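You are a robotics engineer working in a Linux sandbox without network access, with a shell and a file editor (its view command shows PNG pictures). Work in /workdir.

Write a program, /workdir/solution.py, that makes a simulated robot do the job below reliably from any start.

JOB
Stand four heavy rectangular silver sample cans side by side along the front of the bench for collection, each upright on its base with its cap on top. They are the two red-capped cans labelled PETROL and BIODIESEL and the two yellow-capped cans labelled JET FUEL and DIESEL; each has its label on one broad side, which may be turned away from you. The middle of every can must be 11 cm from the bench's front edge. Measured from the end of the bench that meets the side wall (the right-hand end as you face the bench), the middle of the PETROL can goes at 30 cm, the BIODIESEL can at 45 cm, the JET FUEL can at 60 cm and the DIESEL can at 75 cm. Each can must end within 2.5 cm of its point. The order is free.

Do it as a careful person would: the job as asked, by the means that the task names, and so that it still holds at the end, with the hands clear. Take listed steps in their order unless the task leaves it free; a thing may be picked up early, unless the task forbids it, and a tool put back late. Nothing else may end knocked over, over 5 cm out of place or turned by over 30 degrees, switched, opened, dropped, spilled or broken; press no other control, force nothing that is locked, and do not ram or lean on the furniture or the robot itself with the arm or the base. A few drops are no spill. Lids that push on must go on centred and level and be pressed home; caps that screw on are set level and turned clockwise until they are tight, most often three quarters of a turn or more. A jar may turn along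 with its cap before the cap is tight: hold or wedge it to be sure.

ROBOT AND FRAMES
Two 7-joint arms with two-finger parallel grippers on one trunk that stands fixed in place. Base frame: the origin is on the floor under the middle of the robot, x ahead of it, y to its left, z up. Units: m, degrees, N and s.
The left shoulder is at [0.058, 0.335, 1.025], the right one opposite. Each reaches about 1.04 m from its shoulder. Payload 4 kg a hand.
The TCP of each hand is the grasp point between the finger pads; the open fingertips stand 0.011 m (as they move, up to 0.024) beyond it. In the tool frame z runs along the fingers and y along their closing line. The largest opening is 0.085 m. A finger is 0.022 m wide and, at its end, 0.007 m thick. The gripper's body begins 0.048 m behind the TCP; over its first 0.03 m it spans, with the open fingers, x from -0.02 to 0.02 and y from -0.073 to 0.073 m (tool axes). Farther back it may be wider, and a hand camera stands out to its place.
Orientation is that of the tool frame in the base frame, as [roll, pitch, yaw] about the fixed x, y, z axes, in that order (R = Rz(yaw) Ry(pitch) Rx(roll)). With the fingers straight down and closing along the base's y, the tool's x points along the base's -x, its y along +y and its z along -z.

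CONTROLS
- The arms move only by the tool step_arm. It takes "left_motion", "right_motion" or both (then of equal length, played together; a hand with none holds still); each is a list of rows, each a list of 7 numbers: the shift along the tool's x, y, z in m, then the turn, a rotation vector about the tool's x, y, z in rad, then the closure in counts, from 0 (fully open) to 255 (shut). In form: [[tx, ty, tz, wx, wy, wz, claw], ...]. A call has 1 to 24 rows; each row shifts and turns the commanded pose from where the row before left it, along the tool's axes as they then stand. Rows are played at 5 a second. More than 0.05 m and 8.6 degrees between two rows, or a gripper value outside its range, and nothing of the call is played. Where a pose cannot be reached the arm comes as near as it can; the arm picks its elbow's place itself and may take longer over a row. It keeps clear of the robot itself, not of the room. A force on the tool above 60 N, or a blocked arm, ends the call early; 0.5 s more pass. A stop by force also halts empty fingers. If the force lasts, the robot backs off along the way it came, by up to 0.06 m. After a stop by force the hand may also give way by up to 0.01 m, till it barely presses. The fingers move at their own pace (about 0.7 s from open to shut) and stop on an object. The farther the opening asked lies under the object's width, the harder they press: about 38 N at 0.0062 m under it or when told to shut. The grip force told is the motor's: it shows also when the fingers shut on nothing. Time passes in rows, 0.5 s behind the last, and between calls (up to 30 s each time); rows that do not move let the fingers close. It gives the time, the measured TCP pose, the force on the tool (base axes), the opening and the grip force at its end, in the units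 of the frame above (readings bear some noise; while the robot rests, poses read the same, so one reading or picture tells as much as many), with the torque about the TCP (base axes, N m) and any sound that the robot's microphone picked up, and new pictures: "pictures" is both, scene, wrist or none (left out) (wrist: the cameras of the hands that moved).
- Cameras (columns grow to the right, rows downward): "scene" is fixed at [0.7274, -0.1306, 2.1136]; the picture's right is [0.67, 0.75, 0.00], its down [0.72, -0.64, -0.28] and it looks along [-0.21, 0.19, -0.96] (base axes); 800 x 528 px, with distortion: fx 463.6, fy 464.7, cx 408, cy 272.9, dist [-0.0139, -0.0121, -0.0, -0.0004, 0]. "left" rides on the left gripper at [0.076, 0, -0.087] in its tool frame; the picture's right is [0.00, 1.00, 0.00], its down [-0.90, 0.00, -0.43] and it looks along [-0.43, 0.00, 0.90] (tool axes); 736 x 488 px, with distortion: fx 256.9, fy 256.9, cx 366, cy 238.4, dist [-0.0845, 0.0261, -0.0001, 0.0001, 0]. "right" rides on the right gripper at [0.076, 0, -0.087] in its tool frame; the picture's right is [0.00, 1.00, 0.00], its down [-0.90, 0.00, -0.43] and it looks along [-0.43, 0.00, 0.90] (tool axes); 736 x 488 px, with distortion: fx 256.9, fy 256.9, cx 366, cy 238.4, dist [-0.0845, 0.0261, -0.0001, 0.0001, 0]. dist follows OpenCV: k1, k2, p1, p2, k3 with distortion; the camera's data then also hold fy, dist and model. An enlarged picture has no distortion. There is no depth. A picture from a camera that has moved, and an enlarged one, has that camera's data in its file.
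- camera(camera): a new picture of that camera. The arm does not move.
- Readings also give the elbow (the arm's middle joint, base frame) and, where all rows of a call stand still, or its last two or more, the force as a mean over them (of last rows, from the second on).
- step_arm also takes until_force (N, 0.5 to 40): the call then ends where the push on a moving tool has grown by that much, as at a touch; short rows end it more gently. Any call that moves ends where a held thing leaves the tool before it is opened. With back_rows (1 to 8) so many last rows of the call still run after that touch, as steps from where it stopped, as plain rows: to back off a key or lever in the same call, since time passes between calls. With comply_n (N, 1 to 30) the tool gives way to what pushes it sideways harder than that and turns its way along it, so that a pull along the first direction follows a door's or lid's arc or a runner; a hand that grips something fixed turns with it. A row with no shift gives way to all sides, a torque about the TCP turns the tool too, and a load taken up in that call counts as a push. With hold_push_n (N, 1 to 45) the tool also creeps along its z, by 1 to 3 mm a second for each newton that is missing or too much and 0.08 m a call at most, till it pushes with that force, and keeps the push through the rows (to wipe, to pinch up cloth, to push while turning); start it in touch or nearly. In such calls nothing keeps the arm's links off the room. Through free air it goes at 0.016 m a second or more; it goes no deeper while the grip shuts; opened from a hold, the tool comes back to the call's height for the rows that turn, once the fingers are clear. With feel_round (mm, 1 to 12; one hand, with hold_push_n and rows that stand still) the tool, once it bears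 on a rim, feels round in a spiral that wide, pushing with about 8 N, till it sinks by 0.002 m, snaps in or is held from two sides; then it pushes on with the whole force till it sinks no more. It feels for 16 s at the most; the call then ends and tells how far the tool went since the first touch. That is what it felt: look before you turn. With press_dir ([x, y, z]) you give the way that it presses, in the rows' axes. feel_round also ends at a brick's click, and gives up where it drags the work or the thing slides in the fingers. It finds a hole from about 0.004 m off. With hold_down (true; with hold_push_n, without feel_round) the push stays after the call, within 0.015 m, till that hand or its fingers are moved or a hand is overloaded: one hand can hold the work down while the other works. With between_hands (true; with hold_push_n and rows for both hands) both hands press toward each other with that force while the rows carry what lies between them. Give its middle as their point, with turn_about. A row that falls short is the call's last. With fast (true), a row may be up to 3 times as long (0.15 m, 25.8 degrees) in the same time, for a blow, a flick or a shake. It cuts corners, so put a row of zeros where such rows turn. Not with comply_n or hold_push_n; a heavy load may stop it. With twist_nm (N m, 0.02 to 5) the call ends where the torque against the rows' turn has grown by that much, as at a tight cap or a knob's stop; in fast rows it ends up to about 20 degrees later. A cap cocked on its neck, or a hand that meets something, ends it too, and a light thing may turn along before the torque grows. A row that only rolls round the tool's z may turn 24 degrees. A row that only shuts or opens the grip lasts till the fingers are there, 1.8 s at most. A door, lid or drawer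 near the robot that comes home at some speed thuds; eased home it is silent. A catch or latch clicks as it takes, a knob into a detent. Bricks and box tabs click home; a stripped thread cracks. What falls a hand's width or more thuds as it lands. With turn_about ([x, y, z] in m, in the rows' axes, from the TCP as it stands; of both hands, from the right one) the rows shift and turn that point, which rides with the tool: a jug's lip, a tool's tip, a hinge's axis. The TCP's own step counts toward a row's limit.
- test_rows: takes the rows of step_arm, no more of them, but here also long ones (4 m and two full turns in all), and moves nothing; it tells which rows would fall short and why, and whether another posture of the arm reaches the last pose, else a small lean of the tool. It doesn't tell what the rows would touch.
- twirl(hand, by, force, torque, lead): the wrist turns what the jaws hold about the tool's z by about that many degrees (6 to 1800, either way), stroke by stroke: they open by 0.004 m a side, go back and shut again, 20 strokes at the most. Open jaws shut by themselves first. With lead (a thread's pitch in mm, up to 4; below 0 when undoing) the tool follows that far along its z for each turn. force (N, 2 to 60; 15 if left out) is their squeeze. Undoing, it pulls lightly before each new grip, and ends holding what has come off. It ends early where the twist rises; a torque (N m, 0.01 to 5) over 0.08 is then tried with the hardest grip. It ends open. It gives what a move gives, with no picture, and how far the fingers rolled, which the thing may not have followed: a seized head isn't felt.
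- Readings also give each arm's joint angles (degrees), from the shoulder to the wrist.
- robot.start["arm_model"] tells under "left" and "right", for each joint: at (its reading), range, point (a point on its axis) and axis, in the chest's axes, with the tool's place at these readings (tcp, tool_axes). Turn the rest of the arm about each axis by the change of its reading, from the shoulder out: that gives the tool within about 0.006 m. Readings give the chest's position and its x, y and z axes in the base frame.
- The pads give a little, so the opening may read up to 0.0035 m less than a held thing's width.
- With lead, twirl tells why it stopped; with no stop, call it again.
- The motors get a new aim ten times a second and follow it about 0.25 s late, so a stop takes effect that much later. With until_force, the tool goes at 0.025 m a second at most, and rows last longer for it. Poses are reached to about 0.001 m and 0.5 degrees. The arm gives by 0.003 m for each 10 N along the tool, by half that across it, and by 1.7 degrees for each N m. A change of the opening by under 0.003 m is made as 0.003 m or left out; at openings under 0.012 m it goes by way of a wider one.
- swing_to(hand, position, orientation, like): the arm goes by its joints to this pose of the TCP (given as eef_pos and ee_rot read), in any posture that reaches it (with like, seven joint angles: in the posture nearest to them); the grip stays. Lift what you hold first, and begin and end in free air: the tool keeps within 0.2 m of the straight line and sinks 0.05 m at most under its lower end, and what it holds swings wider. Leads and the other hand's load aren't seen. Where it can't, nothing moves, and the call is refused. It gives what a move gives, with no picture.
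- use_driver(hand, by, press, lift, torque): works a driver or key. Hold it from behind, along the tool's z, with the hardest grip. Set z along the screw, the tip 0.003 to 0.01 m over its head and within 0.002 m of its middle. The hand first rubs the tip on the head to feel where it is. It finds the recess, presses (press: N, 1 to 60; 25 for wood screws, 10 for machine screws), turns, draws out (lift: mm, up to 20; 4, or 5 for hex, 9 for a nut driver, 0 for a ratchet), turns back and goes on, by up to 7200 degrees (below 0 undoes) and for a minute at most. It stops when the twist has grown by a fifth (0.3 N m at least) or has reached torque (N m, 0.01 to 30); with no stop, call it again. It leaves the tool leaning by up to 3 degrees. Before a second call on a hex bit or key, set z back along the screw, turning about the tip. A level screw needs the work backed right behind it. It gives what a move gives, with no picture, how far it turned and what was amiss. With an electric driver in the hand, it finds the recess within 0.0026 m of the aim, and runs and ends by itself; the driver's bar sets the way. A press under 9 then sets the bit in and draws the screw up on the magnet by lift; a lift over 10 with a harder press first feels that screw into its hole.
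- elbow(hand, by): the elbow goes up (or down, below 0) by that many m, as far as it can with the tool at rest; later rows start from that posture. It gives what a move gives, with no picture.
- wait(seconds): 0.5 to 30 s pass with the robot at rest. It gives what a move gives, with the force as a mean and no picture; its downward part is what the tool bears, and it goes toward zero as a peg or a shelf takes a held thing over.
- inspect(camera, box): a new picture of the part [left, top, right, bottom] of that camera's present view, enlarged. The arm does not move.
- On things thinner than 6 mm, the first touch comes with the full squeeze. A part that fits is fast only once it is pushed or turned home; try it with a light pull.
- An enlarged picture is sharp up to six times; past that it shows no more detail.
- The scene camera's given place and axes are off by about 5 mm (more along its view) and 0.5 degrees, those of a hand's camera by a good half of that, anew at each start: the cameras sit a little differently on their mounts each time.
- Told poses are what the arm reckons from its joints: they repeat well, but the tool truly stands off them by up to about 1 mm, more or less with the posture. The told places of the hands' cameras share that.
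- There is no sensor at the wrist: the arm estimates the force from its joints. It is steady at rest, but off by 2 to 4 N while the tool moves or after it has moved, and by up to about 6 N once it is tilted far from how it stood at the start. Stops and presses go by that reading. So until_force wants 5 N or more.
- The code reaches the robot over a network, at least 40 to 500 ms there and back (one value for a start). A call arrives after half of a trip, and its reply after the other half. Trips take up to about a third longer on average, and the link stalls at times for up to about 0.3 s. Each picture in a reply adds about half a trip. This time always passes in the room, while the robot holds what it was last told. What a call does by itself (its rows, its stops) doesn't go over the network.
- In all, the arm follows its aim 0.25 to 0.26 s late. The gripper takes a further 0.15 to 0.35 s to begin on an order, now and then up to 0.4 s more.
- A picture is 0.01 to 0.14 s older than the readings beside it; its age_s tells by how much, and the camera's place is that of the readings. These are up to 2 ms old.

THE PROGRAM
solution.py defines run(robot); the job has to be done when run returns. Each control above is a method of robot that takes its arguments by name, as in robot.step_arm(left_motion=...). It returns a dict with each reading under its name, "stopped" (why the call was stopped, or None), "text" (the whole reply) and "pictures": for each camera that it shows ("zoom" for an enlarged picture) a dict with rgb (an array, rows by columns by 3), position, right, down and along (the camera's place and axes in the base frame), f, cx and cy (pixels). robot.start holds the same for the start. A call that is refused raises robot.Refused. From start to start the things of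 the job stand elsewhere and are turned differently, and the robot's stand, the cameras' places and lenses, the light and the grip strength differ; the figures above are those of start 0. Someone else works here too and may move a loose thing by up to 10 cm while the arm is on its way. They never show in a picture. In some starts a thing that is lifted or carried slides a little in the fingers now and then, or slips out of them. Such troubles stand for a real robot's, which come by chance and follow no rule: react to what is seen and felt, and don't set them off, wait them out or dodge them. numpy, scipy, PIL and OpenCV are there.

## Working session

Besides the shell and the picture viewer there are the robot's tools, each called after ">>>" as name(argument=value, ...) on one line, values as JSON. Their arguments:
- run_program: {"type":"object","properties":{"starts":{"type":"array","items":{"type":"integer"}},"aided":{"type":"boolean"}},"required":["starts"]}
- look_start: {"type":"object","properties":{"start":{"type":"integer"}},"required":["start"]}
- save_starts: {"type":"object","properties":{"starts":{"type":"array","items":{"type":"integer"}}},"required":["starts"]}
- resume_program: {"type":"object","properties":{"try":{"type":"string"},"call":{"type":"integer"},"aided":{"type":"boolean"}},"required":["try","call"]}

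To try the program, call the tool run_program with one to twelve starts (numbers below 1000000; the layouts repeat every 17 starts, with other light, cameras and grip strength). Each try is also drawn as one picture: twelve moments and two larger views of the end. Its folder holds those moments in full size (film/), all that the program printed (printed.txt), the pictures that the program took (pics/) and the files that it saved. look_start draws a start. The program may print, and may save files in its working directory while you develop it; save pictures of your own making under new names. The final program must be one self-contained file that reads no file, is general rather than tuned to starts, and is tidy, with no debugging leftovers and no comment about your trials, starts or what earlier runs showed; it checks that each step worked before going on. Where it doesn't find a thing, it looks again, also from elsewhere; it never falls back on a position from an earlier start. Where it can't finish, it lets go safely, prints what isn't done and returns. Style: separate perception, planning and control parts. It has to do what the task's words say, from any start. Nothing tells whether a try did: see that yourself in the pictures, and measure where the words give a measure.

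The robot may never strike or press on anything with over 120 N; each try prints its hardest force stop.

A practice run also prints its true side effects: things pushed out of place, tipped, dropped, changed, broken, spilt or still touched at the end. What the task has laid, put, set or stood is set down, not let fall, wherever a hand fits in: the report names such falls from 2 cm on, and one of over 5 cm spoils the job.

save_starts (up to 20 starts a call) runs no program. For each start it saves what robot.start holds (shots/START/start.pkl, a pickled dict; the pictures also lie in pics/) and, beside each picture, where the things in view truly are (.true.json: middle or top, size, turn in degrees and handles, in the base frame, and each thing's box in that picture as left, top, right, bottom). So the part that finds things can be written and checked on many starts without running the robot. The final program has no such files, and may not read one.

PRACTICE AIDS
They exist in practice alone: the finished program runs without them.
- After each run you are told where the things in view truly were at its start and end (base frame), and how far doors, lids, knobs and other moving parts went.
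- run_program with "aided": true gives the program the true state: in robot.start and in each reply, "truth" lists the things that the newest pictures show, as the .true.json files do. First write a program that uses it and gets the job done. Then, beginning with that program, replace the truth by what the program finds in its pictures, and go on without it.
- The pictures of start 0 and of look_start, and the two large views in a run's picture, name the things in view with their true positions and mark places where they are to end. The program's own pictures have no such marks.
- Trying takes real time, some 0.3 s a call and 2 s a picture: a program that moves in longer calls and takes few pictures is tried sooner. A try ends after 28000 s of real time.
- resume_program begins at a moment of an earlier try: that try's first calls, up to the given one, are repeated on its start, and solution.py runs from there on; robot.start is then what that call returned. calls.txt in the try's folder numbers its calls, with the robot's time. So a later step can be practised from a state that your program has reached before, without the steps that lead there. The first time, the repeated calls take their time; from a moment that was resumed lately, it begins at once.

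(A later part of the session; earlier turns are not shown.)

```bash
cd /workdir; sed -n 480,930p solution.py
```

```text
    return cv2.dilate(mask.astype(np.uint8), np.ones((pixels, pixels), np.uint8)) > 0


def thing_votes(view):
    """1 where a picture shows coloured or dark glass or plastic, -1 where it shows plain background."""
    saturation, brightness = tint_of(view)
    marked = ((saturation > 0.16) | (brightness < 0.33)) & widened(saturation > 0.28, 61)
    marked = ~widened(~widened(marked, 7), 7)
    return (marked * 1.0 - ~widened(marked, 5)).astype(np.float32)


def find_things(views, cans):
    """The other things on the bench: where the pictures agree that there is something coloured."""
    grid = level_grid(np.arange(0.42, 1.08, 0.007), np.arange(-0.65, 0.85, 0.007))
    points = at_height(grid, np.arange(BENCH_Z + 0.008, THING_TOP, 0.015)[:, None, None])
    pictures = [thing_votes(view) for view in views]
    things, alive = [], True
    for _ in range(8):
        hulls = [hull for known in cans + things for hull in known.hulls(0.01)]
        votes = np.array([view.sample(picture * view.beside(hulls), points) for view, picture in zip(views, pictures)])
        support = (votes > 0.5).sum(0) - 1
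        alive = alive & (support > 3 * (votes < -0.5).sum(0))
        shadow = (alive * support).max(0).astype(np.float32)
        mass = cv2.GaussianBlur(shadow, (0, 0), 3.5)
        if mass.max() < 0.2:
            break
        centre = grid[np.unravel_index(mass.argmax(), mass.shape)]
        near = np.linalg.norm(grid - centre, axis=-1) < 1.2 * THING_RADIUS
        things.append(Thing(np.average(grid[near], axis=0, weights=shadow[near] ** 0.5)))
    return things


def stray_colour(view, world):
    """The area of bench in front of which a picture shows something coloured that is not known."""
    step = 0.004
    grid = level_grid(np.arange(0.01, 0.60, step), np.arange(0.02, 1.30, step))
    hulls = [hull for known in world.others() for hull in known.hulls(0.012)]
    stray = (thing_votes(view) > 0.5) * view.beside(hulls)
    return float(view.sample(stray, at_height(world.bench.place(grid), BENCH_Z)).sum()) * step ** 2


def on_label(can, across, heights):
    """A grid of points on the can's label, in rows from the top, as one who faces it reads it."""
    local = np.stack([across, np.full(len(across), -HALF_WIDTH)], axis=-1)
    return at_height(can.place(local)[None], np.asarray(heights)[:, None])


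def legibility(view, can, world):
    """Pixels for each millimetre of the can's name in this view, the lesser way; 0 if it is hidden."""
    points = on_label(can, np.linspace(-0.032, 0.032, 9), NAME_HEIGHT + np.array([0.005, -0.005]))
    facing = (view.eye[:2] - can.xy) @ heading(can.yaw - math.pi / 2) > HALF_WIDTH
    things = view.beside([hull for thing in world.things for hull in thing.hulls(0.0)])
    hidden = any(other.hides(view.eye, points).any() for other in world.cans if other is not can)
    in_front = any(np.linalg.norm(thing.xy - view.eye[:2]) < np.linalg.norm(can.xy - view.eye[:2]) for thing in world.things)
    if not facing or hidden or view.sample(things if in_front else view.clear, points).min() < 0.99:
        return 0.0
    pixels = view.project(points)
    slopes = np.array([(pixels[0, 5] - pixels[0, 3]) / 16, (pixels[0, 4] - pixels[1, 4]) / 10])
    return float(np.linalg.svd(slopes, compute_uv=False)[-1])


def label_box(view, can):
    """The part of the view to enlarge for the can's label."""
    pixels = view.project(on_label(can, np.linspace(-0.055, 0.055, 5), [LABEL_TOP + 0.015, LABEL_FOOT + 0.01])).reshape(-1, 2)
    low, high = np.clip([pixels.min(0), pixels.max(0)], 0, view.size)
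    size = view.size * min(max(1 / 6, *((high - low) / view.size)), 1.0)
    corner = np.clip((low + high - size) / 2, 0, view.size - size)
    return [int(edge) for edge in (*corner, *(corner + size))]


def word_picture(word):
    """The word in plain bold capitals, cropped to its ink."""
    sheet = np.zeros((120, 800), np.uint8)
    cv2.putText(sheet, word, (20, 90), cv2.FONT_HERSHEY_SIMPLEX, 3.0, 255, 12, cv2.LINE_AA)
    left, top, width, height = cv2.boundingRect(sheet)
    return sheet[top:top + height, left:left + width].astype(np.float32) / 255


def word_match(grey, word, pixel):
    """How well a word fits anywhere in a flat picture of a label, from -1 to 1."""
    paper = cv2.morphologyEx(grey, cv2.MORPH_CLOSE, np.ones((round(0.004 / pixel),) * 2, np.uint8))
    ink = cv2.GaussianBlur(1 - (grey + 1) / (paper + 1), (0, 0), 0.0005 / pixel)
    letters, middle, best = word_picture(word), (ink.shape[1] / 2, ink.shape[0] / 2), -1.0
    level = [cv2.warpAffine(ink, cv2.getRotationMatrix2D(middle, degrees, 1), ink.shape[::-1]) for degrees in (-3, 0, 3)]
    for width, height in itertools.product(np.arange(0.052, 0.0601, 0.001), np.arange(0.007, 0.0111, 0.001)):
        model = cv2.resize(letters, (round(width / pixel), round(height / pixel)), interpolation=cv2.INTER_AREA)
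        model = cv2.GaussianBlur(np.pad(model, round(0.0015 / pixel)), (0, 0), 0.0005 / pixel)
        best = max(best, *(cv2.matchTemplate(picture, model, cv2.TM_CCOEFF_NORMED).max() for picture in level))
    return float(best)


def read_name(view, can):
    """The name on the can's label in an enlarged view; None unless one name fits well and far the best."""
    pixel = 0.0004
    points = on_label(can, np.arange(-0.055, 0.055, pixel), NAME_HEIGHT - np.arange(-0.03, 0.03, pixel))
    grey = view.sample(view.grey, points)
    (second, _), (best, name) = sorted((word_match(grey, name, pixel), name) for name in ROW)[-2:]
    return name if best > 0.68 and best > second + 0.08 and ROW[name][0] == can.colour else None


def scene_offset(view, cans):
    """The level shift that brings the caps in the scene camera's picture onto the known ones."""
    offsets = [can.cap - cap.xy for cap in find_caps(view) for can in cans
               if can.colour == cap.colour and np.linalg.norm(can.cap - cap.xy) < 0.04]
    return at_height(np.median(offsets, axis=0), 0.0) if len(offsets) > 1 else np.zeros(3)


def find_cans(hand_views, scene):
    """The cans, the best seen first, and the scene camera's error of place, which is taken out of its view."""
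    groups = group_caps([cap for view in hand_views for cap in find_caps(view)])
    cans = [can_from(group) for group in sorted(groups, key=len, reverse=True)]
    offset = scene_offset(scene, cans)
    scene.eye = scene.eye + offset
    return cans + [can_from([cap]) for cap in find_caps(scene) if not is_known(cap, cans)], offset


def is_known(cap, cans):
    return any(can.colour == cap.colour and np.linalg.norm(can.cap - cap.xy) < 0.008 + cap.doubt for can in cans)


def two_of_each(cans):
    return [can for colour in ("red", "yellow") for can in [can for can in cans if can.colour == colour][:2]]


def pass_names_on(before, cans):
    """A can that stands where a named one stood is that can."""
    for old in before:
        same = [can for can in cans if can.colour == old.colour and np.linalg.norm(can.xy - old.xy) < 0.03]
        if len(same) == 1:
            same[0].name = old.name
    name_the_rest(cans)


def name_the_rest(cans):
    """Of two cans of a colour, the second has the name that the first has not."""
    for can, other in itertools.permutations(cans, 2):
        if can.colour == other.colour and can.name is None and other.name is not None:
            can.name = next(name for name, (colour, _) in ROW.items() if colour == can.colour and name != other.name)


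def has_changed(views, world):
    """Whether the pictures show a cap or another coloured thing where none is known to be."""
    return any(stray_colour(view, world) > world.stray + STRAY_AREA
               or not all(is_known(cap, world.cans) for cap in find_caps(view)) for view in views)


# ---------------------------------------------------------------------------
# Planning
# ---------------------------------------------------------------------------

SIDES = ("left", "right")

# The open hand up to the wrist, as balls [x, y, z, radius] in the tool's frame.
HAND = np.array([[x, side * y, z, radius] for side in (1, -1) for x, y, z, radius in (
    (0.007, 0.046, 0.007, 0.004), (-0.007, 0.046, 0.007, 0.004), (0.005, 0.050, -0.012, 0.007),
    (-0.005, 0.050, -0.012, 0.007), (0, 0.048, -0.030, 0.016), (0, 0.053, -0.048, 0.022),
    (0, 0.053, -0.070, 0.022), (0, 0.020, -0.068, 0.022))]
    + [[0, 0, z, 0.046] for z in (-0.10, -0.135, -0.17, -0.215, -0.26)]
    + [[0, 0, -0.31, 0.055], [0.08, 0, -0.10, 0.035], [0.055, 0, -0.17, 0.04]])
LINK_RADIUS = 0.055


@dataclass
class Pose:
    position: np.ndarray
    rotation: np.ndarray

    @property
    def azimuth(self):
        return math.atan2(self.rotation[0, 1], -self.rotation[1, 1])

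    def shifted(self, offset):
        return Pose(self.position + offset, self.rotation)

    def step_to(self, other):
        """The shift and the turn that lead to another pose, in this one's axes."""
        return (self.rotation.T @ (other.position - self.position),
                Rotation.from_matrix(self.rotation.T @ other.rotation).as_rotvec())

    def hand_balls(self):
        return np.column_stack([self.position + HAND[:, :3] @ self.rotation.T, HAND[:, 3]])

    def near(self, other, distance, degrees):
        shift, turn = self.step_to(other)
        return np.linalg.norm(shift) < distance and np.linalg.norm(turn) < math.radians(degrees)


def hand_axes(azimuth, tilt):
    """The tool's axes with the fingers leaning from straight down towards an azimuth, the camera on top."""
    level = np.append(heading(azimuth), 0.0)
    x, z = math.cos(tilt) * level + math.sin(tilt) * UP, math.sin(tilt) * level - math.cos(tilt) * UP
    return np.column_stack([x, np.cross(z, x), z])


def hand_pose(x, y, z, azimuth_degrees, tilt_degrees):
    return Pose(np.array([x, y, z]), hand_axes(math.radians(azimuth_degrees), math.radians(tilt_degrees)))


def in_steps(poses, length, degrees):
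    """Short steps along the straight lines from the first pose through the others."""
    steps = []
    for a, b in zip(poses, poses[1:]):
        shift, turn = a.step_to(b)
        count = max(1, math.ceil(max(np.linalg.norm(shift) / length, np.linalg.norm(turn) / math.radians(degrees))))
        steps += [Pose(a.position + a.rotation @ shift * share, a.rotation @ Rotation.from_rotvec(turn * share).as_matrix())
                  for share in np.arange(1, count + 1) / count]
    return steps


# Where the hands wait, and where they look from. All of it lies well above the things on the bench.
HOME = {"left": hand_pose(0.40, 0.33, 1.37, 0, 45), "right": hand_pose(0.40, -0.33, 1.37, 0, 45)}
HOME_JOINTS = [0, -15, 0, 65, 0, 85, 0]
LOOKOUTS = [{"left": hand_pose(0.52, 0.27, 1.34, 0, 28), "right": hand_pose(0.52, -0.27, 1.34, 0, 28)},
            {"left": hand_pose(0.47, 0.52, 1.39, -10, 52), "right": hand_pose(0.47, 0.02, 1.39, 15, 52)},
            {"left": hand_pose(0.47, 0.12, 1.39, -15, 52), "right": hand_pose(0.47, -0.32, 1.39, 0, 52)}]
SPARE_LOOKOUTS = [{"left": hand_pose(0.64, 0.48, 1.35, 5, 48), "right": hand_pose(0.60, -0.05, 1.36, 15, 46)},
                  {"left": hand_pose(0.63, 0.14, 1.36, -15, 48), "right": hand_pose(0.66, -0.32, 1.35, 0, 48)},
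                  {"left": hand_pose(0.42, 0.16, 1.38, -15, 32), "right": hand_pose(0.42, -0.18, 1.38, 15, 32)}]
FREE_HEIGHT = THING_TOP + 0.06


def ramp(value, easy, limit):
    """A cost that grows from 0 at an easy value to 1 at a limit, and is infinite beyond that."""
    share = np.maximum((value - easy) / (limit - easy), 0)
    return np.where(share > 1, np.inf, share ** 2)


class ArmModel:
    """One arm's joints, to foresee how it will follow a way."""

    def __init__(self, start, side):
        model = start["arm_model"][side]
        chest, origin = np.array(start["chest axes"]), np.array(start["chest position"])
        self.side = side
        self.zero, self.limits = np.radians(model["at"]), np.radians(model["range"]).T
        self.points = np.array(model["point"]) @ chest + origin
        self.axes = np.array(model["axis"]) @ chest
        self.axes /= np.linalg.norm(self.axes, axis=1, keepdims=True)
        self.tool = Pose(np.array(model["tcp"]) @ chest + origin, (np.array(model["tool_axes"]) @ chest).T)
        self.shoulder = self.points[1]
        self.lengths = np.linalg.norm(np.diff([*self.points[1::2], self.tool.position], axis=0), axis=1)
        self.home = self.solve(np.radians(HOME_JOINTS), HOME[side], rounds=50)

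    def chain(self, joints):
        """The tool's pose, and a point and the direction of each joint's axis."""
        rotation, shift, points, axes = np.eye(3), np.zeros(3), [], []
        turns = Rotation.from_rotvec(self.axes * (joints - self.zero)[:, None]).as_matrix()
        for point, axis, turn in zip(self.points, self.axes, turns):
            points.append(rotation @ point + shift)
            axes.append(rotation @ axis)
            shift, rotation = shift + rotation @ (point - turn @ point), rotation @ turn
        return Pose(rotation @ self.tool.position + shift, rotation @ self.tool.rotation), np.array(points), np.array(axes)

    def solve(self, joints, pose, rounds=8):
        """The nearest joint angles that reach a pose, or None."""
        for _ in range(rounds):
            tool, points, axes = self.chain(joints)
            shift, turn = tool.step_to(pose)
            error = np.concatenate([tool.rotation @ shift, 0.3 * tool.rotation @ turn])
            if np.linalg.norm(error) < 0.0005:
                return joints
            jacobian = np.vstack([np.cross(axes, tool.position - points).T, 0.3 * axes.T])
            change = jacobian.T @ np.linalg.solve(jacobian @ jacobian.T + 1e-4 * np.eye(6), error)
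            joints = np.clip(joints + change, *self.limits)
        return None

    def postures(self, poses):
        """The joint angles on the way from home through these poses; None if the arm would fall short or whirl."""
        postures = [self.home]
        for pose in in_steps([HOME[self.side], *poses], 0.02, 4):
            joints = self.solve(postures[-1], pose)
            if joints is None or abs(joints - postures[-1]).max() > math.radians(15):
                return None
            postures.append(joints)
        return postures

    def balls(self, joints):
        """The hand, and the links of the arm, as balls in the base frame."""
        tool, points, _ = self.chain(joints)
        links = np.vstack([np.linspace(points[1], points[3], 7), np.linspace(points[3], points[5], 6)])
        return tool.hand_balls(), np.column_stack([links, np.full(len(links), LINK_RADIUS)])

    def strain(self, tcp, fingers):
        """How awkward it is to hold the TCP at these places, the fingers pointing one way and the elbow up."""
        upper, fore, hand = self.lengths
        offset = tcp - hand * fingers - self.shoulder
        reach, level = np.linalg.norm(offset, axis=-1), np.linalg.norm(offset[..., :2], axis=-1) + 1e-9
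        pitch = np.arctan2(offset[..., 2], level) - np.arccos(np.clip(
            (fore ** 2 + reach ** 2 - upper ** 2) / (2 * fore * reach), -1, 1))
        bend = np.degrees(np.arccos(np.clip(
            np.cos(pitch) * (offset[..., :2] @ fingers[:2]) / level + np.sin(pitch) * fingers[2], -1, 1)))
        lever = np.linalg.norm((tcp - self.shoulder)[..., :2], axis=-1)
        return (ramp(reach, upper + fore - 0.05, upper + fore - 0.012) + ramp(reach, 0.44, 0.33)
                + ramp(bend, 98, 114) + ramp(bend, 38, 12) + 4 * ramp(lever, 0.80, 1.04))


# How high a can is carried over the bench, and how high the hand hovers over its grip.
LIFT, HOVER = 0.014, 0.075


@dataclass(eq=False)
class Grip:
    """A way to hold a can: the TCP and the lean of the fingers in the can's frame, and what lies between the pads."""
    tcp: np.ndarray
    azimuth: float
    tilt: float
    width: float
    cost: float

    def pose(self, xy, yaw, lift=0.0):
        return Pose(at_height(xy + turned(self.tcp[:2], yaw), self.tcp[2] + lift), hand_axes(yaw + self.azimuth, self.tilt))

    def stand(self, pose):
        """The place and yaw of a can that is held with the hand at this pose."""
        yaw = pose.azimuth - self.azimuth
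        return pose.position[:2] - turned(self.tcp[:2], yaw), yaw

    def hover(self, pose):
        """The pose from which the open hand comes down to this one, or to which it goes back."""
        way_down = hand_axes(pose.azimuth, min(self.tilt, math.radians(40)))[:, 2]
        return pose.shifted(way_down * (self.tcp[2] + HOVER - pose.position[2]) / way_down[2])

    def above(self, pose, shoulder):
        """A pose in free air, between a hovering hand and the shoulder."""
        back, rise = (shoulder - pose.position)[:2], max(FREE_HEIGHT - pose.position[2], 0.0)
        position = pose.position + rise * at_height(0.8 * back / np.linalg.norm(back), 1.0)
        return Pose(position, hand_axes(pose.azimuth, max(self.tilt, math.radians(42))))


def body_grip(towards_cap, tilt):
    """The pads on the broad sides over the can's middle, as deep as its top and its cap let the palm come."""
    sin, cos, way = math.sin(tilt), math.cos(tilt), 1 if towards_cap else -1
    ahead = -0.008 * sin if towards_cap else -0.012
    cap_edge = way * CAP_OFFSET - CAP_RADIUS - ahead
    height = max(BODY_TOP - 0.036 * cos + 0.020 * sin, CAP_TOP - (0.044 + cap_edge * sin) / cos)
    return Grip(np.array([way * ahead, 0.0, height]), math.acos(way), tilt, 2 * HALF_WIDTH, 0.1 * tilt)


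def cap_grip(azimuth, skew, tilt):
    """The pads on the cap, just clear of the can's top. Closing along the can's length, they bear its lopsided weight."""
    tip, overlap = 0.022, 0.013
    centre = np.array([CAP_OFFSET, 0.0, BODY_TOP + 0.0015 + overlap * math.cos(tilt) + 0.011 * math.sin(tilt)])
    tcp = centre - (tip - overlap) * hand_axes(azimuth + skew, tilt)[:, 2]
    return Grip(tcp, azimuth + skew, tilt, 2 * CAP_RADIUS, 0.25 + skew ** 2)


GRIPS = ([body_grip(towards_cap, tilt) for towards_cap in (True, False) for tilt in np.radians([20, 30, 40, 50])]
         + [cap_grip(*np.radians(angles)) for angles in
            itertools.product((90, -90), (0, 15, -15, 30, -30), (35, 45, 55, 65))])


CELL, TURN_STEP = 0.01, math.radians(10)
NEAR_ENOUGH = 0.014
# A label that faces this place can be read from one of the lookouts.
READER = np.array([0.30, 0.05])


def risk(gap):
    """How much a way counts for more than its length, at this gap to other things."""
    return np.exp((0.025 - gap) / 0.006)


def work_left(world, can, xy, yaw, tried):
    """How much there is still to do on account of a can, if it stands here; a move counts as 1."""
    depth = world.bench.local(xy)[..., 0]
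    waiting = 1.0 + 2 * np.maximum(depth - 0.28, 0) + 10 * np.maximum(0.09 - depth, 0)
    for place, angle in tried:
        waiting = waiting + 0.5 * np.exp(-((xy - place) ** 2).sum(-1) / 0.04 ** 2 - (wrap(yaw - angle) / 0.5) ** 2)
    settled = [other.name for other in world.cans if other is can or world.miss(other) < NEAR_ENOUGH]
    in_the_way = sum(np.clip((0.08 - Can(can.colour, xy, yaw).outlines(world.bench.goal(name))[0][1]) / 0.035, 0, 1)
                     for name in ROW if name not in settled)
    if can.name is None:
        to_reader = READER - xy
        label_turned_away = abs(wrap(yaw - math.pi / 2 - np.arctan2(to_reader[..., 1], to_reader[..., 0])))
        return waiting + 0.3 * in_the_way + 0.6 * label_turned_away
    miss = np.linalg.norm(xy - world.bench.goal(can.name), axis=-1)
    askew = 0.1 * math.sin(2 * (yaw - world.bench.yaw)) ** 2
    return np.where(miss < 0.011, 12 * np.maximum(miss - 0.007, 0) + askew, waiting + miss) + 0.6 * in_the_way


def standing_strain(arm, grip, xy, yaw):
    """How awkward it is to take or leave a can here."""
    held = grip.pose(np.zeros(2), yaw)
    return sum(arm.strain(at_height(xy, 0.0) + pose.position, pose.rotation[:, 2]) for pose in (held, grip.hover(held)))


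def grip_cost(world, can, arm, grip):
    """What speaks against taking the can in this grip; infinite if it cannot be done."""
    held = grip.pose(can.xy, can.yaw)
    gap = world.room(held.hand_balls(), can)
    if gap < 0.003:
        return math.inf
    return grip.cost + 0.02 * float(risk(gap)) + 0.1 * float(standing_strain(arm, grip, can.xy, can.yaw))


class Ways:
    """The cheapest ways along which one hand can carry a can just above the bench, to all places and yaws."""

    def __init__(self, world, can, arm, grip):
        self.world, self.can, self.arm, self.grip = world, can, arm, grip
        low, high = ((world.bench.place(corner) - can.xy) / CELL for corner in ([0.05, 0.06], [0.50, 1.25]))
        counts = [np.arange(-11, 12)] + [np.arange(min(int(a), 0), max(int(b), 0) + 1) for a, b in zip(low, high)]
        self.start = tuple(-count[0] for count in counts)
        self.yaws = can.yaw + TURN_STEP * counts[0]
        self.xs, self.ys = can.xy[0] + CELL * counts[1], can.xy[1] + CELL * counts[2]
        self.grid = level_grid(self.xs, self.ys)
        self.gaps = self.measure_gaps()
        self.costs, self.before = self.search()

    def measure_gaps(self):
        """The gap that the can and the hand leave to everything else, for each yaw and place."""
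        fine, border = 0.0025, 0.34
        origin = self.grid[0, 0] - border
        axes = [np.arange(first, last + border + fine, fine) for first, last in zip(origin, self.grid[-1, -1])]
        outlines = self.world.outlines(level_grid(*axes).astype(np.float32), self.can)
        body = np.column_stack([at_height(footprint(0.0), BENCH_Z), np.zeros(len(footprint(0.0)))])
        balls = np.vstack([body, self.grip.pose(np.zeros(2), 0.0).hand_balls()])
        gaps, stride = np.full((len(self.yaws), *self.grid.shape[:2]), np.inf), round(CELL / fine)
        for height in np.unique(balls[:, 2].round(3)):
            layer = gap_at(outlines, height)
            for ball in balls[balls[:, 2].round(3) == height]:
                for gap, (i, j) in zip(gaps, ((border + turned(ball[:2], self.yaws)) / fine).round().astype(int)):
                    np.minimum(gap, layer[i::stride, j::stride][:gap.shape[0], :gap.shape[1]] - ball[3], out=gap)
        return gaps

    def search(self):
        poses = [self.grip.pose(np.zeros(2), yaw, LIFT) for yaw in self.yaws]
        strain = np.array([self.arm.strain(at_height(self.grid, 0.0) + pose.position, pose.rotation[:, 2]) for pose in poses])
        strain[self.start] = min(strain[self.start], 1.0)
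        over_edge = 40 * np.maximum(0.09 - self.world.bench.local(self.grid)[..., 0], 0)
        weight = 1 + risk(self.gaps) + 3 * strain + over_edge
        weight[self.gaps < min(0.005, self.gaps[self.start] - 0.003)] = np.inf
        index, padded = np.argwhere(np.isfinite(weight)), np.pad(weight, 2, constant_values=np.inf)
        edges = []
        for step in ((1, 0, 0), (0, 1, 0), (0, 0, 1), (0, 1, 1), (0, 1, -1), (0, 2, 1), (0, 2, -1), (0, 1, 2), (0, 1, -2)):
            length = CELL * np.linalg.norm(step) * (weight[tuple(index.T)] + padded[tuple((index + step).T + 2)]) / 2
            free = np.isfinite(length)
            edges.append([length[free], *(np.ravel_multi_index(ends.T, weight.shape) for ends in (index[free], index[free] + step))])
        lengths, sources, targets = map(np.concatenate, zip(*edges))
        graph = sparse.csr_matrix((lengths, (sources, targets)), shape=(weight.size, weight.size))
        costs, before = csgraph.dijkstra(graph, directed=False, return_predecessors=True,
                                         indices=np.ravel_multi_index(self.start, weight.shape))
        return costs.reshape(weight.shape), before

    def best_move(self, tried):
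        """The move that leaves the least to do, for what it costs."""
        total = 0.25 * self.costs + 0.01 * risk(self.gaps) + np.array([
            work_left(self.world, self.can, self.grid, yaw, tried) + 0.1 * standing_strain(self.arm, self.grip, self.grid, yaw)
            for yaw in self.yaws])
        total[self.start] = np.inf
        nodes = [int(total.argmin())]
```

```bash
cd /workdir; sed -n 930,1368p solution.py
```

```text
        nodes = [int(total.argmin())]
        if not np.isfinite(total.flat[nodes[0]]):
            return None
        while self.before[nodes[-1]] >= 0:
            nodes.append(self.before[nodes[-1]])
        k, i, j = np.unravel_index(nodes[::-1], total.shape)
        track = np.column_stack([self.xs[i], self.ys[j], self.yaws[k]])
        if self.can.name and np.linalg.norm(track[-1, :2] - self.world.bench.goal(self.can.name)) < 0.0072:
            track[-1, :2] = self.world.bench.goal(self.can.name)
        track[1:-1] = ndimage.gaussian_filter1d(track, 1.0, axis=0, mode="nearest")[1:-1]
        gain = float(work_left(self.world, self.can, self.can.xy, self.can.yaw, []) - total.flat[nodes[0]])
        return Move(self.can, self.arm, self.grip, track, float(self.gaps[k, i, j].min()), gain)


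@dataclass
class Move:
    """One can, taken by one hand along a track of [x, y, yaw]."""
    can: Can
    arm: ArmModel
    grip: Grip
    track: np.ndarray
    tightest: float
    gain: float

    @property
    def length(self):
        return float(np.linalg.norm(np.diff(self.track[:, :2], axis=0), axis=1).sum())

    def finishes(self, world):
        return world.miss(replace(self.can, xy=self.track[-1, :2])) < 0.011

    def way_to(self, xy, yaw):
        """From free air down to the grip on the can, if it stands here."""
        held = self.grip.pose(xy, yaw)
        return [self.grip.above(self.grip.hover(held), self.arm.shoulder), self.grip.hover(held), held]

    def way_in(self):
        return self.way_to(self.can.xy, self.can.yaw)

    def is_safe(self, world, other_arm):
        """Whether the whole arm can follow the move, clear of the things, the wall and the other arm."""
        along = [self.grip.pose(stand[:2], stand[2], LIFT) for stand in self.track]
        way_out = self.way_to(self.track[-1, :2], self.track[-1, 2])[::-1]
        postures = self.arm.postures([*self.way_in(), *along, *way_out, HOME[self.arm.side]])
        if postures is None:
            return False
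        hand, links = (np.vstack(part) for part in zip(*map(self.arm.balls, postures)))
        own, other = np.vstack([hand, links]), np.vstack(other_arm.balls(other_arm.home))
        between = np.linalg.norm(own[:, None, :3] - other[:, :3], axis=-1) - own[:, 3:] - other[:, 3]
        return (world.room(hand, self.can) > min(0.012, self.tightest - 0.004)
                and world.room(links, None) > 0.03 and between.min() > 0.035)


class Planner:
    """Chooses the next move, and remembers what has been tried."""

    def __init__(self, models):
        self.models = models
        self.tried = []
        self.failures = collections.Counter()

    def failed(self, move):
        self.failures[move.can.name, move.arm.side, move.grip] += 1

    def moves_of(self, world, can):
        """Safe moves of one can, from the most promising grips on, until one brings it to its point."""
        options = []
        for arm, grip in itertools.product(self.models.values(), GRIPS):
            cost = grip_cost(world, can, arm, grip) + 0.1 * self.failures[can.name, arm.side, grip] ** 2
            if np.isfinite(cost):
                target = world.bench.goal(can.name) if can.name else can.xy
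                at_end = min(0.1 * standing_strain(arm, grip, target, can.yaw + turn) + 0.03 * abs(turn)
                             for turn in np.radians(np.arange(-90, 91, 15)))
                options.append((cost + min(at_end, 1.0), cost, arm, grip))
        tried = [(can.xy, can.yaw)] + [(xy, yaw) for colour, xy, yaw in self.tried if colour == can.colour]
        moves = []
        for _, cost, arm, grip in sorted(options, key=lambda option: option[0])[:14]:
            move = Ways(world, can, arm, grip).best_move(tried)
            if move and move.is_safe(world, next(other for other in self.models.values() if other is not arm)):
                moves.append(replace(move, gain=move.gain - cost))
                if len(moves) >= (2 if move.finishes(world) else 4):
                    break
        return moves

    def next_move(self, world):
        """Short and roomy moves to a can's point come first; failing those, one that makes room or shows a label."""
        moves = [move for can in world.cans if world.miss(can) >= NEAR_ENOUGH for move in self.moves_of(world, can)]
        direct = [move for move in moves if move.finishes(world)]
        best = (max(direct, key=lambda move: move.gain - 1.5 * move.length + 4 * min(move.tightest, 0.04)) if direct
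                else max(moves, key=lambda move: move.gain, default=None))
        if best:
            self.tried.append((best.can.colour, best.can.xy, best.can.yaw))
        return best


# ---------------------------------------------------------------------------
# Control
# ---------------------------------------------------------------------------

OPEN, SHUT = 0, 255
SAG = 0.003
MOST_ROWS = 24


class Trouble(Exception):
    """A step did not go as planned."""


class Arms:
    """The robot's two arms and its cameras."""

    def __init__(self, robot):
        self.robot, self.state = robot, robot.start
        self.models = {side: ArmModel(robot.start, side) for side in SIDES}
        self.claw = dict.fromkeys(SIDES, OPEN)
        self.mounts = {camera: np.zeros(3) for camera in (*SIDES, "scene")}

    def reading(self, side, name):
        return np.array(self.state[f"{side}_{name}"], float)

    def pose(self, side):
        rotation = Rotation.from_euler("xyz", self.reading(side, "ee_rot"), degrees=True)
        return Pose(self.reading(side, "eef_pos"), rotation.as_matrix())

    def joints(self, side):
        return np.radians(self.reading(side, "joint angles"))

    def call(self, control, **arguments):
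        try:
            return getattr(self.robot, control)(**arguments)
        except self.robot.Refused as refusal:
            raise Trouble(f"{control} was refused: {refusal}") from refusal

    def rows(self, side, steps):
        return [[*map(float, np.concatenate(a.step_to(b))), self.claw[side]]
                for a, b in zip([self.pose(side), *steps], steps)]

    def play(self, ways, length=0.04, degrees=7, pictures="none", **options):
        """Lead hands through their poses. Returns why the robot stopped early, or None."""
        steps = {side: in_steps([self.pose(side), *way], length, degrees) for side, way in ways.items()}
        count = max(map(len, steps.values()))
        steps = {side: way + way[-1:] * (count - len(way)) for side, way in steps.items()}
        for first in range(0, count, MOST_ROWS):
            parts = {side: way[first:first + MOST_ROWS] for side, way in steps.items()}
            motions = {f"{side}_motion": self.rows(side, part) for side, part in parts.items()}
            shown = pictures if first + MOST_ROWS >= count else "none"
            self.state = self.call("step_arm", **motions, pictures=shown, **options)
            if self.state["stopped"]:
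                return self.state["stopped"]
            if not all(self.pose(side).near(part[-1], 0.008, 2.5) for side, part in parts.items()):
                return "a hand fell short of its way"
        return None

    def go(self, ways, **options):
        """As play, where nothing should be in the way."""
        stopped = self.play(ways, **options)
        if stopped:
            raise Trouble(stopped)

    def grip(self, side, claw):
        """Open or shut the fingers; gives their opening."""
        self.claw[side] = claw
        self.state = self.call("step_arm", **{f"{side}_motion": [[0, 0, 0, 0, 0, 0, claw]]})
        return float(self.reading(side, "grip_width"))

    def force_at_rest(self, side):
        self.state = self.call("wait", seconds=0.5)
        return self.reading(side, "contact_force")

    def swing_home(self):
        """Bring each arm up into free air, and from there by its joints to its home pose and posture."""
        for side, model in self.models.items():
            rise = THING_TOP + 0.03 - self.pose(side).position[2]
            if rise > 0:
                self.play({side: [self.pose(side).shifted(rise * UP)]})
            if abs(self.joints(side) - model.home).max() > math.radians(5):
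                self.state = self.call(
                    "swing_to", hand=side, position=HOME[side].position.tolist(), like=np.degrees(model.home).tolist(),
                    orientation=Rotation.from_matrix(HOME[side].rotation).as_euler("xyz", degrees=True).tolist())
                if not self.pose(side).near(HOME[side], 0.02, 5):
                    raise Trouble(f"the {side} arm did not get home")

    def view(self, camera, picture):
        """A picture as a View; in the scene camera's, the arms are masked."""
        view = View(picture, camera in SIDES, self.mounts[camera])
        if camera == "scene":
            balls = np.vstack([part for side in SIDES for part in self.models[side].balls(self.joints(side))])
            view.clear = view.beside([ball[:3] + (ball[3] + 0.015) * circle(0, 1) @ view.axes[:2] for ball in balls])
        return view

    def views(self):
        """The pictures of the last move, by camera."""
        return {camera: self.view(camera, picture) for camera, picture in self.state["pictures"].items()}

    def scene(self):
        return self.view("scene", self.call("camera", camera="scene")["pictures"]["scene"])

    def enlarged(self, camera, box):
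        return self.view(camera, self.call("inspect", camera=camera, box=box)["pictures"]["zoom"])


class Surveyor:
    """Leads the cameras over the bench and keeps the picture of the world up to date."""

    def __init__(self, arms):
        self.arms = arms
        self.world = None
        self.calibrated = False

    def visit(self, lookout, **options):
        self.arms.go({side: [pose] for side, pose in lookout.items()}, **options)

    def take_pictures(self, lookouts):
        """(lookout, camera, view) for the hands at each lookout, and last for the scene with the hands at home."""
        shots = []
        for lookout in lookouts:
            self.visit(lookout, pictures="wrist")
            shots += [(lookout, camera, view) for camera, view in self.arms.views().items()]
        if not self.calibrated:
            self.calibrate(shots)
        self.visit(HOME, pictures="scene")
        return shots + [(HOME, "scene", self.arms.views()["scene"])]

    def calibrate(self, shots):
        for side in SIDES:
            views, pose = [view for _, camera, view in shots[::-1] if camera == side], self.arms.pose(side)
            self.arms.mounts[side] = mount_shift(views, pose.position, pose.rotation)
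            for view in views:
                view.eye = view.eye + self.arms.mounts[side] @ view.axes
        self.calibrated = True

    def read_labels(self, world, shots):
        """Enlarge the labels of unnamed cans, the best views first."""
        chances = [(legibility(view, can, world) * (1.0 if view.on_hand else 0.5), can, lookout, camera, view)
                   for can in world.cans if can.name is None for lookout, camera, view in shots]
        for chance, can, lookout, camera, view in sorted(chances, key=lambda entry: -entry[0]):
            if can.name is None and chance > 0.03:
                self.visit(lookout)
                can.name = read_name(self.arms.enlarged(camera, label_box(view, can)), can)
                name_the_rest(world.cans)
        if chances:
            self.visit(HOME)

    def look(self, lookouts):
        """One round of the lookouts. Returns whether it showed the four cans by name, and nothing unexplained."""
        shots = self.take_pictures(lookouts)
        views = [view for _, _, view in shots]
        found, offset = find_cans(views[:-1], views[-1])
        self.arms.mounts["scene"] += views[-1].axes @ offset
        bench = self.world.bench if self.world else find_bench(views)
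        if bench is None:
            return False
        cans = two_of_each(found)
        world = World(bench, cans, find_things(views, cans))
        world.stray = max(stray_colour(view, world) for view in views)
        if len(found) == len(cans):
            pass_names_on(self.world.cans if self.world else [], cans)
        self.read_labels(world, shots)
        self.world = world
        return (len(found) == len(cans) == len(ROW) and world.stray < STRAY_AREA
                and all(can.name and can.well_seen for can in cans))

    def survey(self):
        """The world as it is now. Where something is amiss, look again, also from elsewhere."""
        for lookouts in (LOOKOUTS, LOOKOUTS + SPARE_LOOKOUTS, SPARE_LOOKOUTS + LOOKOUTS):
            complete = self.look(lookouts)
            self.arms.swing_home()
            if complete:
                break
        return self.world


class Slip(Trouble):
    """The can has slid in the fingers or left them, and is on the bench."""


class Carrier:
    """Carries out one move. Whatever happens, it stands the can on the bench and brings the open hand home."""

    def __init__(self, arms, world, move):
        self.arms, self.world, self.move = arms, world, move
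        self.side, self.can, self.grip = move.arm.side, move.can, move.grip
        self.track = move.track[1:]
        self.force_empty = None

    def run(self):
        try:
            self.approach()
            self.look_closely()
            for _ in range(5):
                if self.take_along():
                    return
                self.look_closely()
            raise Trouble("the can slipped again and again")
        finally:
            self.withdraw()

    def take_along(self):
        """From hovering over the can to hovering over it again. Returns whether it got to the track's end."""
        try:
            self.reach_down()
            self.pick_up()
            self.carry()
        except Slip as slip:
            print(f"{self.can}: {slip}")
        finally:
            self.put_down()
            self.rise()
        return len(self.track) == 0

    def holds(self):
        return (self.arms.claw[self.side] == SHUT
                and abs(self.arms.reading(self.side, "grip_width") - self.grip.width) < 0.006)

    def height(self):
        """How far the hand is above where it holds a can that stands on the bench."""
        return self.arms.pose(self.side).position[2] - self.grip.tcp[2]

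    def hangs_free(self):
        load = self.arms.force_at_rest(self.side) - self.force_empty
        return self.holds() and -load[2] > 0.6 * CAN_WEIGHT

    def follows_hand(self):
        """At its longest reach the arm cannot lift a can; there it draws it along the bench until it can."""
        return self.hangs_free() or (self.holds() and self.height() < LIFT / 2)

    def check_bench(self, views):
        if has_changed(views.values(), self.world):
            raise Trouble("something on the bench has moved")

    def approach(self):
        above, hover, _ = self.move.way_in()
        self.arms.go({self.side: [above]}, pictures="both")
        self.check_bench(self.arms.views())
        self.arms.go({self.side: [hover]}, pictures="both")

    def look_closely(self):
        """Take the can's exact place from the hovering hand's picture."""
        views, can = self.arms.views(), self.can
        caps = [cap for cap in find_caps(views[self.side]) if cap.colour == can.colour
                and np.linalg.norm(cap.xy - can.cap) < 0.016 and abs(wrap(cap.yaw - can.yaw, math.pi)) < 0.15]
        if not caps or end_evidence(caps[0], can.yaw) < -CLEAR_EDGE:
            raise Trouble("the can does not stand as it was seen")
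        can.yaw += wrap(caps[0].yaw - can.yaw, math.pi)
        can.xy = caps[0].xy - CAP_OFFSET * heading(can.yaw)
        if self.world.room(self.move.way_in()[-1].hand_balls(), can) < 0.001:
            raise Trouble("there is no room for the fingers")
        self.check_bench(views)

    def reach_down(self):
        self.arms.go({self.side: self.move.way_in()[1:]}, length=0.02, until_force=10, pictures="both")
        self.check_bench(self.arms.views())

    def pick_up(self):
        self.force_empty = self.arms.force_at_rest(self.side)
        self.arms.grip(self.side, SHUT)
        if not self.holds():
            raise Trouble("the fingers did not close on the can")
        self.arms.play({self.side: [self.arms.pose(self.side).shifted((LIFT + SAG) * UP)]}, length=0.005)
        if not self.follows_hand():
            raise Slip("the can did not come up")

    def carry(self):
        """Go slowly along the track, leg by leg. Stop at any touch, and go on only while the can follows."""
        for lift in [min(self.height(), LIFT)] + 9 * [LIFT]:
            leg = self.track[:16]
            stopped = self.arms.play({self.side: [self.grip.pose(stand[:2], stand[2], lift) for stand in leg]},
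                                     length=0.025, degrees=6, until_force=7, pictures="scene")
            views = self.arms.views()
            self.can.xy, self.can.yaw = self.grip.stand(self.arms.pose(self.side))
            apart = np.hypot(np.linalg.norm(leg[:, :2] - self.can.xy, axis=1), 0.06 * wrap(leg[:, 2] - self.can.yaw))
            self.track = self.track[apart.argmin() + (apart.min() < 0.005) if stopped else len(leg):]
            if not self.follows_hand():
                raise Slip("the can no longer hangs free in the fingers")
            if len(self.track) == 0:
                return
            self.check_bench(views)
        raise Trouble("the hand was stopped again and again")

    def put_down(self):
        """Lower the can until the bench takes its weight, then open the fingers."""
        for _ in range(3):
            if not self.holds() or self.height() < 0.005 or not self.hangs_free():
                break
            below = self.arms.pose(self.side).shifted(-(self.height() + 0.008) * UP)
            self.arms.play({self.side: [below]}, length=0.004, until_force=8)
        if self.arms.claw[self.side] == SHUT and self.arms.grip(self.side, OPEN) < 0.08:
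            self.arms.grip(self.side, OPEN)

    def rise(self):
        """Draw the open fingers back off the can, with pictures if it has to be taken again."""
        hover = self.grip.hover(self.arms.pose(self.side))
        self.arms.go({self.side: [hover]}, length=0.015, pictures="both" if len(self.track) else "none")

    def withdraw(self):
        self.arms.go({self.side: [self.grip.above(self.arms.pose(self.side), self.move.arm.shoulder), HOME[self.side]]})
        self.arms.swing_home()


# ---------------------------------------------------------------------------
# The job
# ---------------------------------------------------------------------------

MOST_ROUNDS = 20


def not_done(world, within):
    """What is still amiss, in words."""
    if world is None:
        return ["the bench was not found"]
    named = {can.name: can for can in world.cans}
    return [f"the {name} can was not found upright" if name not in named
            else f"the {name} can stands {100 * world.miss(named[name]):.1f} cm from its point"
            for name in ROW if name not in named or world.miss(named[name]) >= within]


def run(robot):
    arms = Arms(robot)
    surveyor, planner = Surveyor(arms), Planner(arms.models)
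    idle = 0
    for rounds_left in range(MOST_ROUNDS, -1, -1):
        move = None
        try:
            arms.swing_home()
            world = surveyor.survey()
            if not not_done(world, NEAR_ENOUGH) or not rounds_left:
                break
            move = planner.next_move(world) if world else None
            if move:
                Carrier(arms, world, move).run()
        except Trouble as trouble:
            print(f"{move.can if move else 'Survey'}: {trouble}")
            if move:
                planner.failed(move)
        idle = 0 if move else idle + 1
        if idle == 2:
            break
    amiss = not_done(surveyor.world, TOLERANCE - 0.004)
    print("Not done: " + "; ".join(amiss) if amiss else "All four cans stand on their points.")
```

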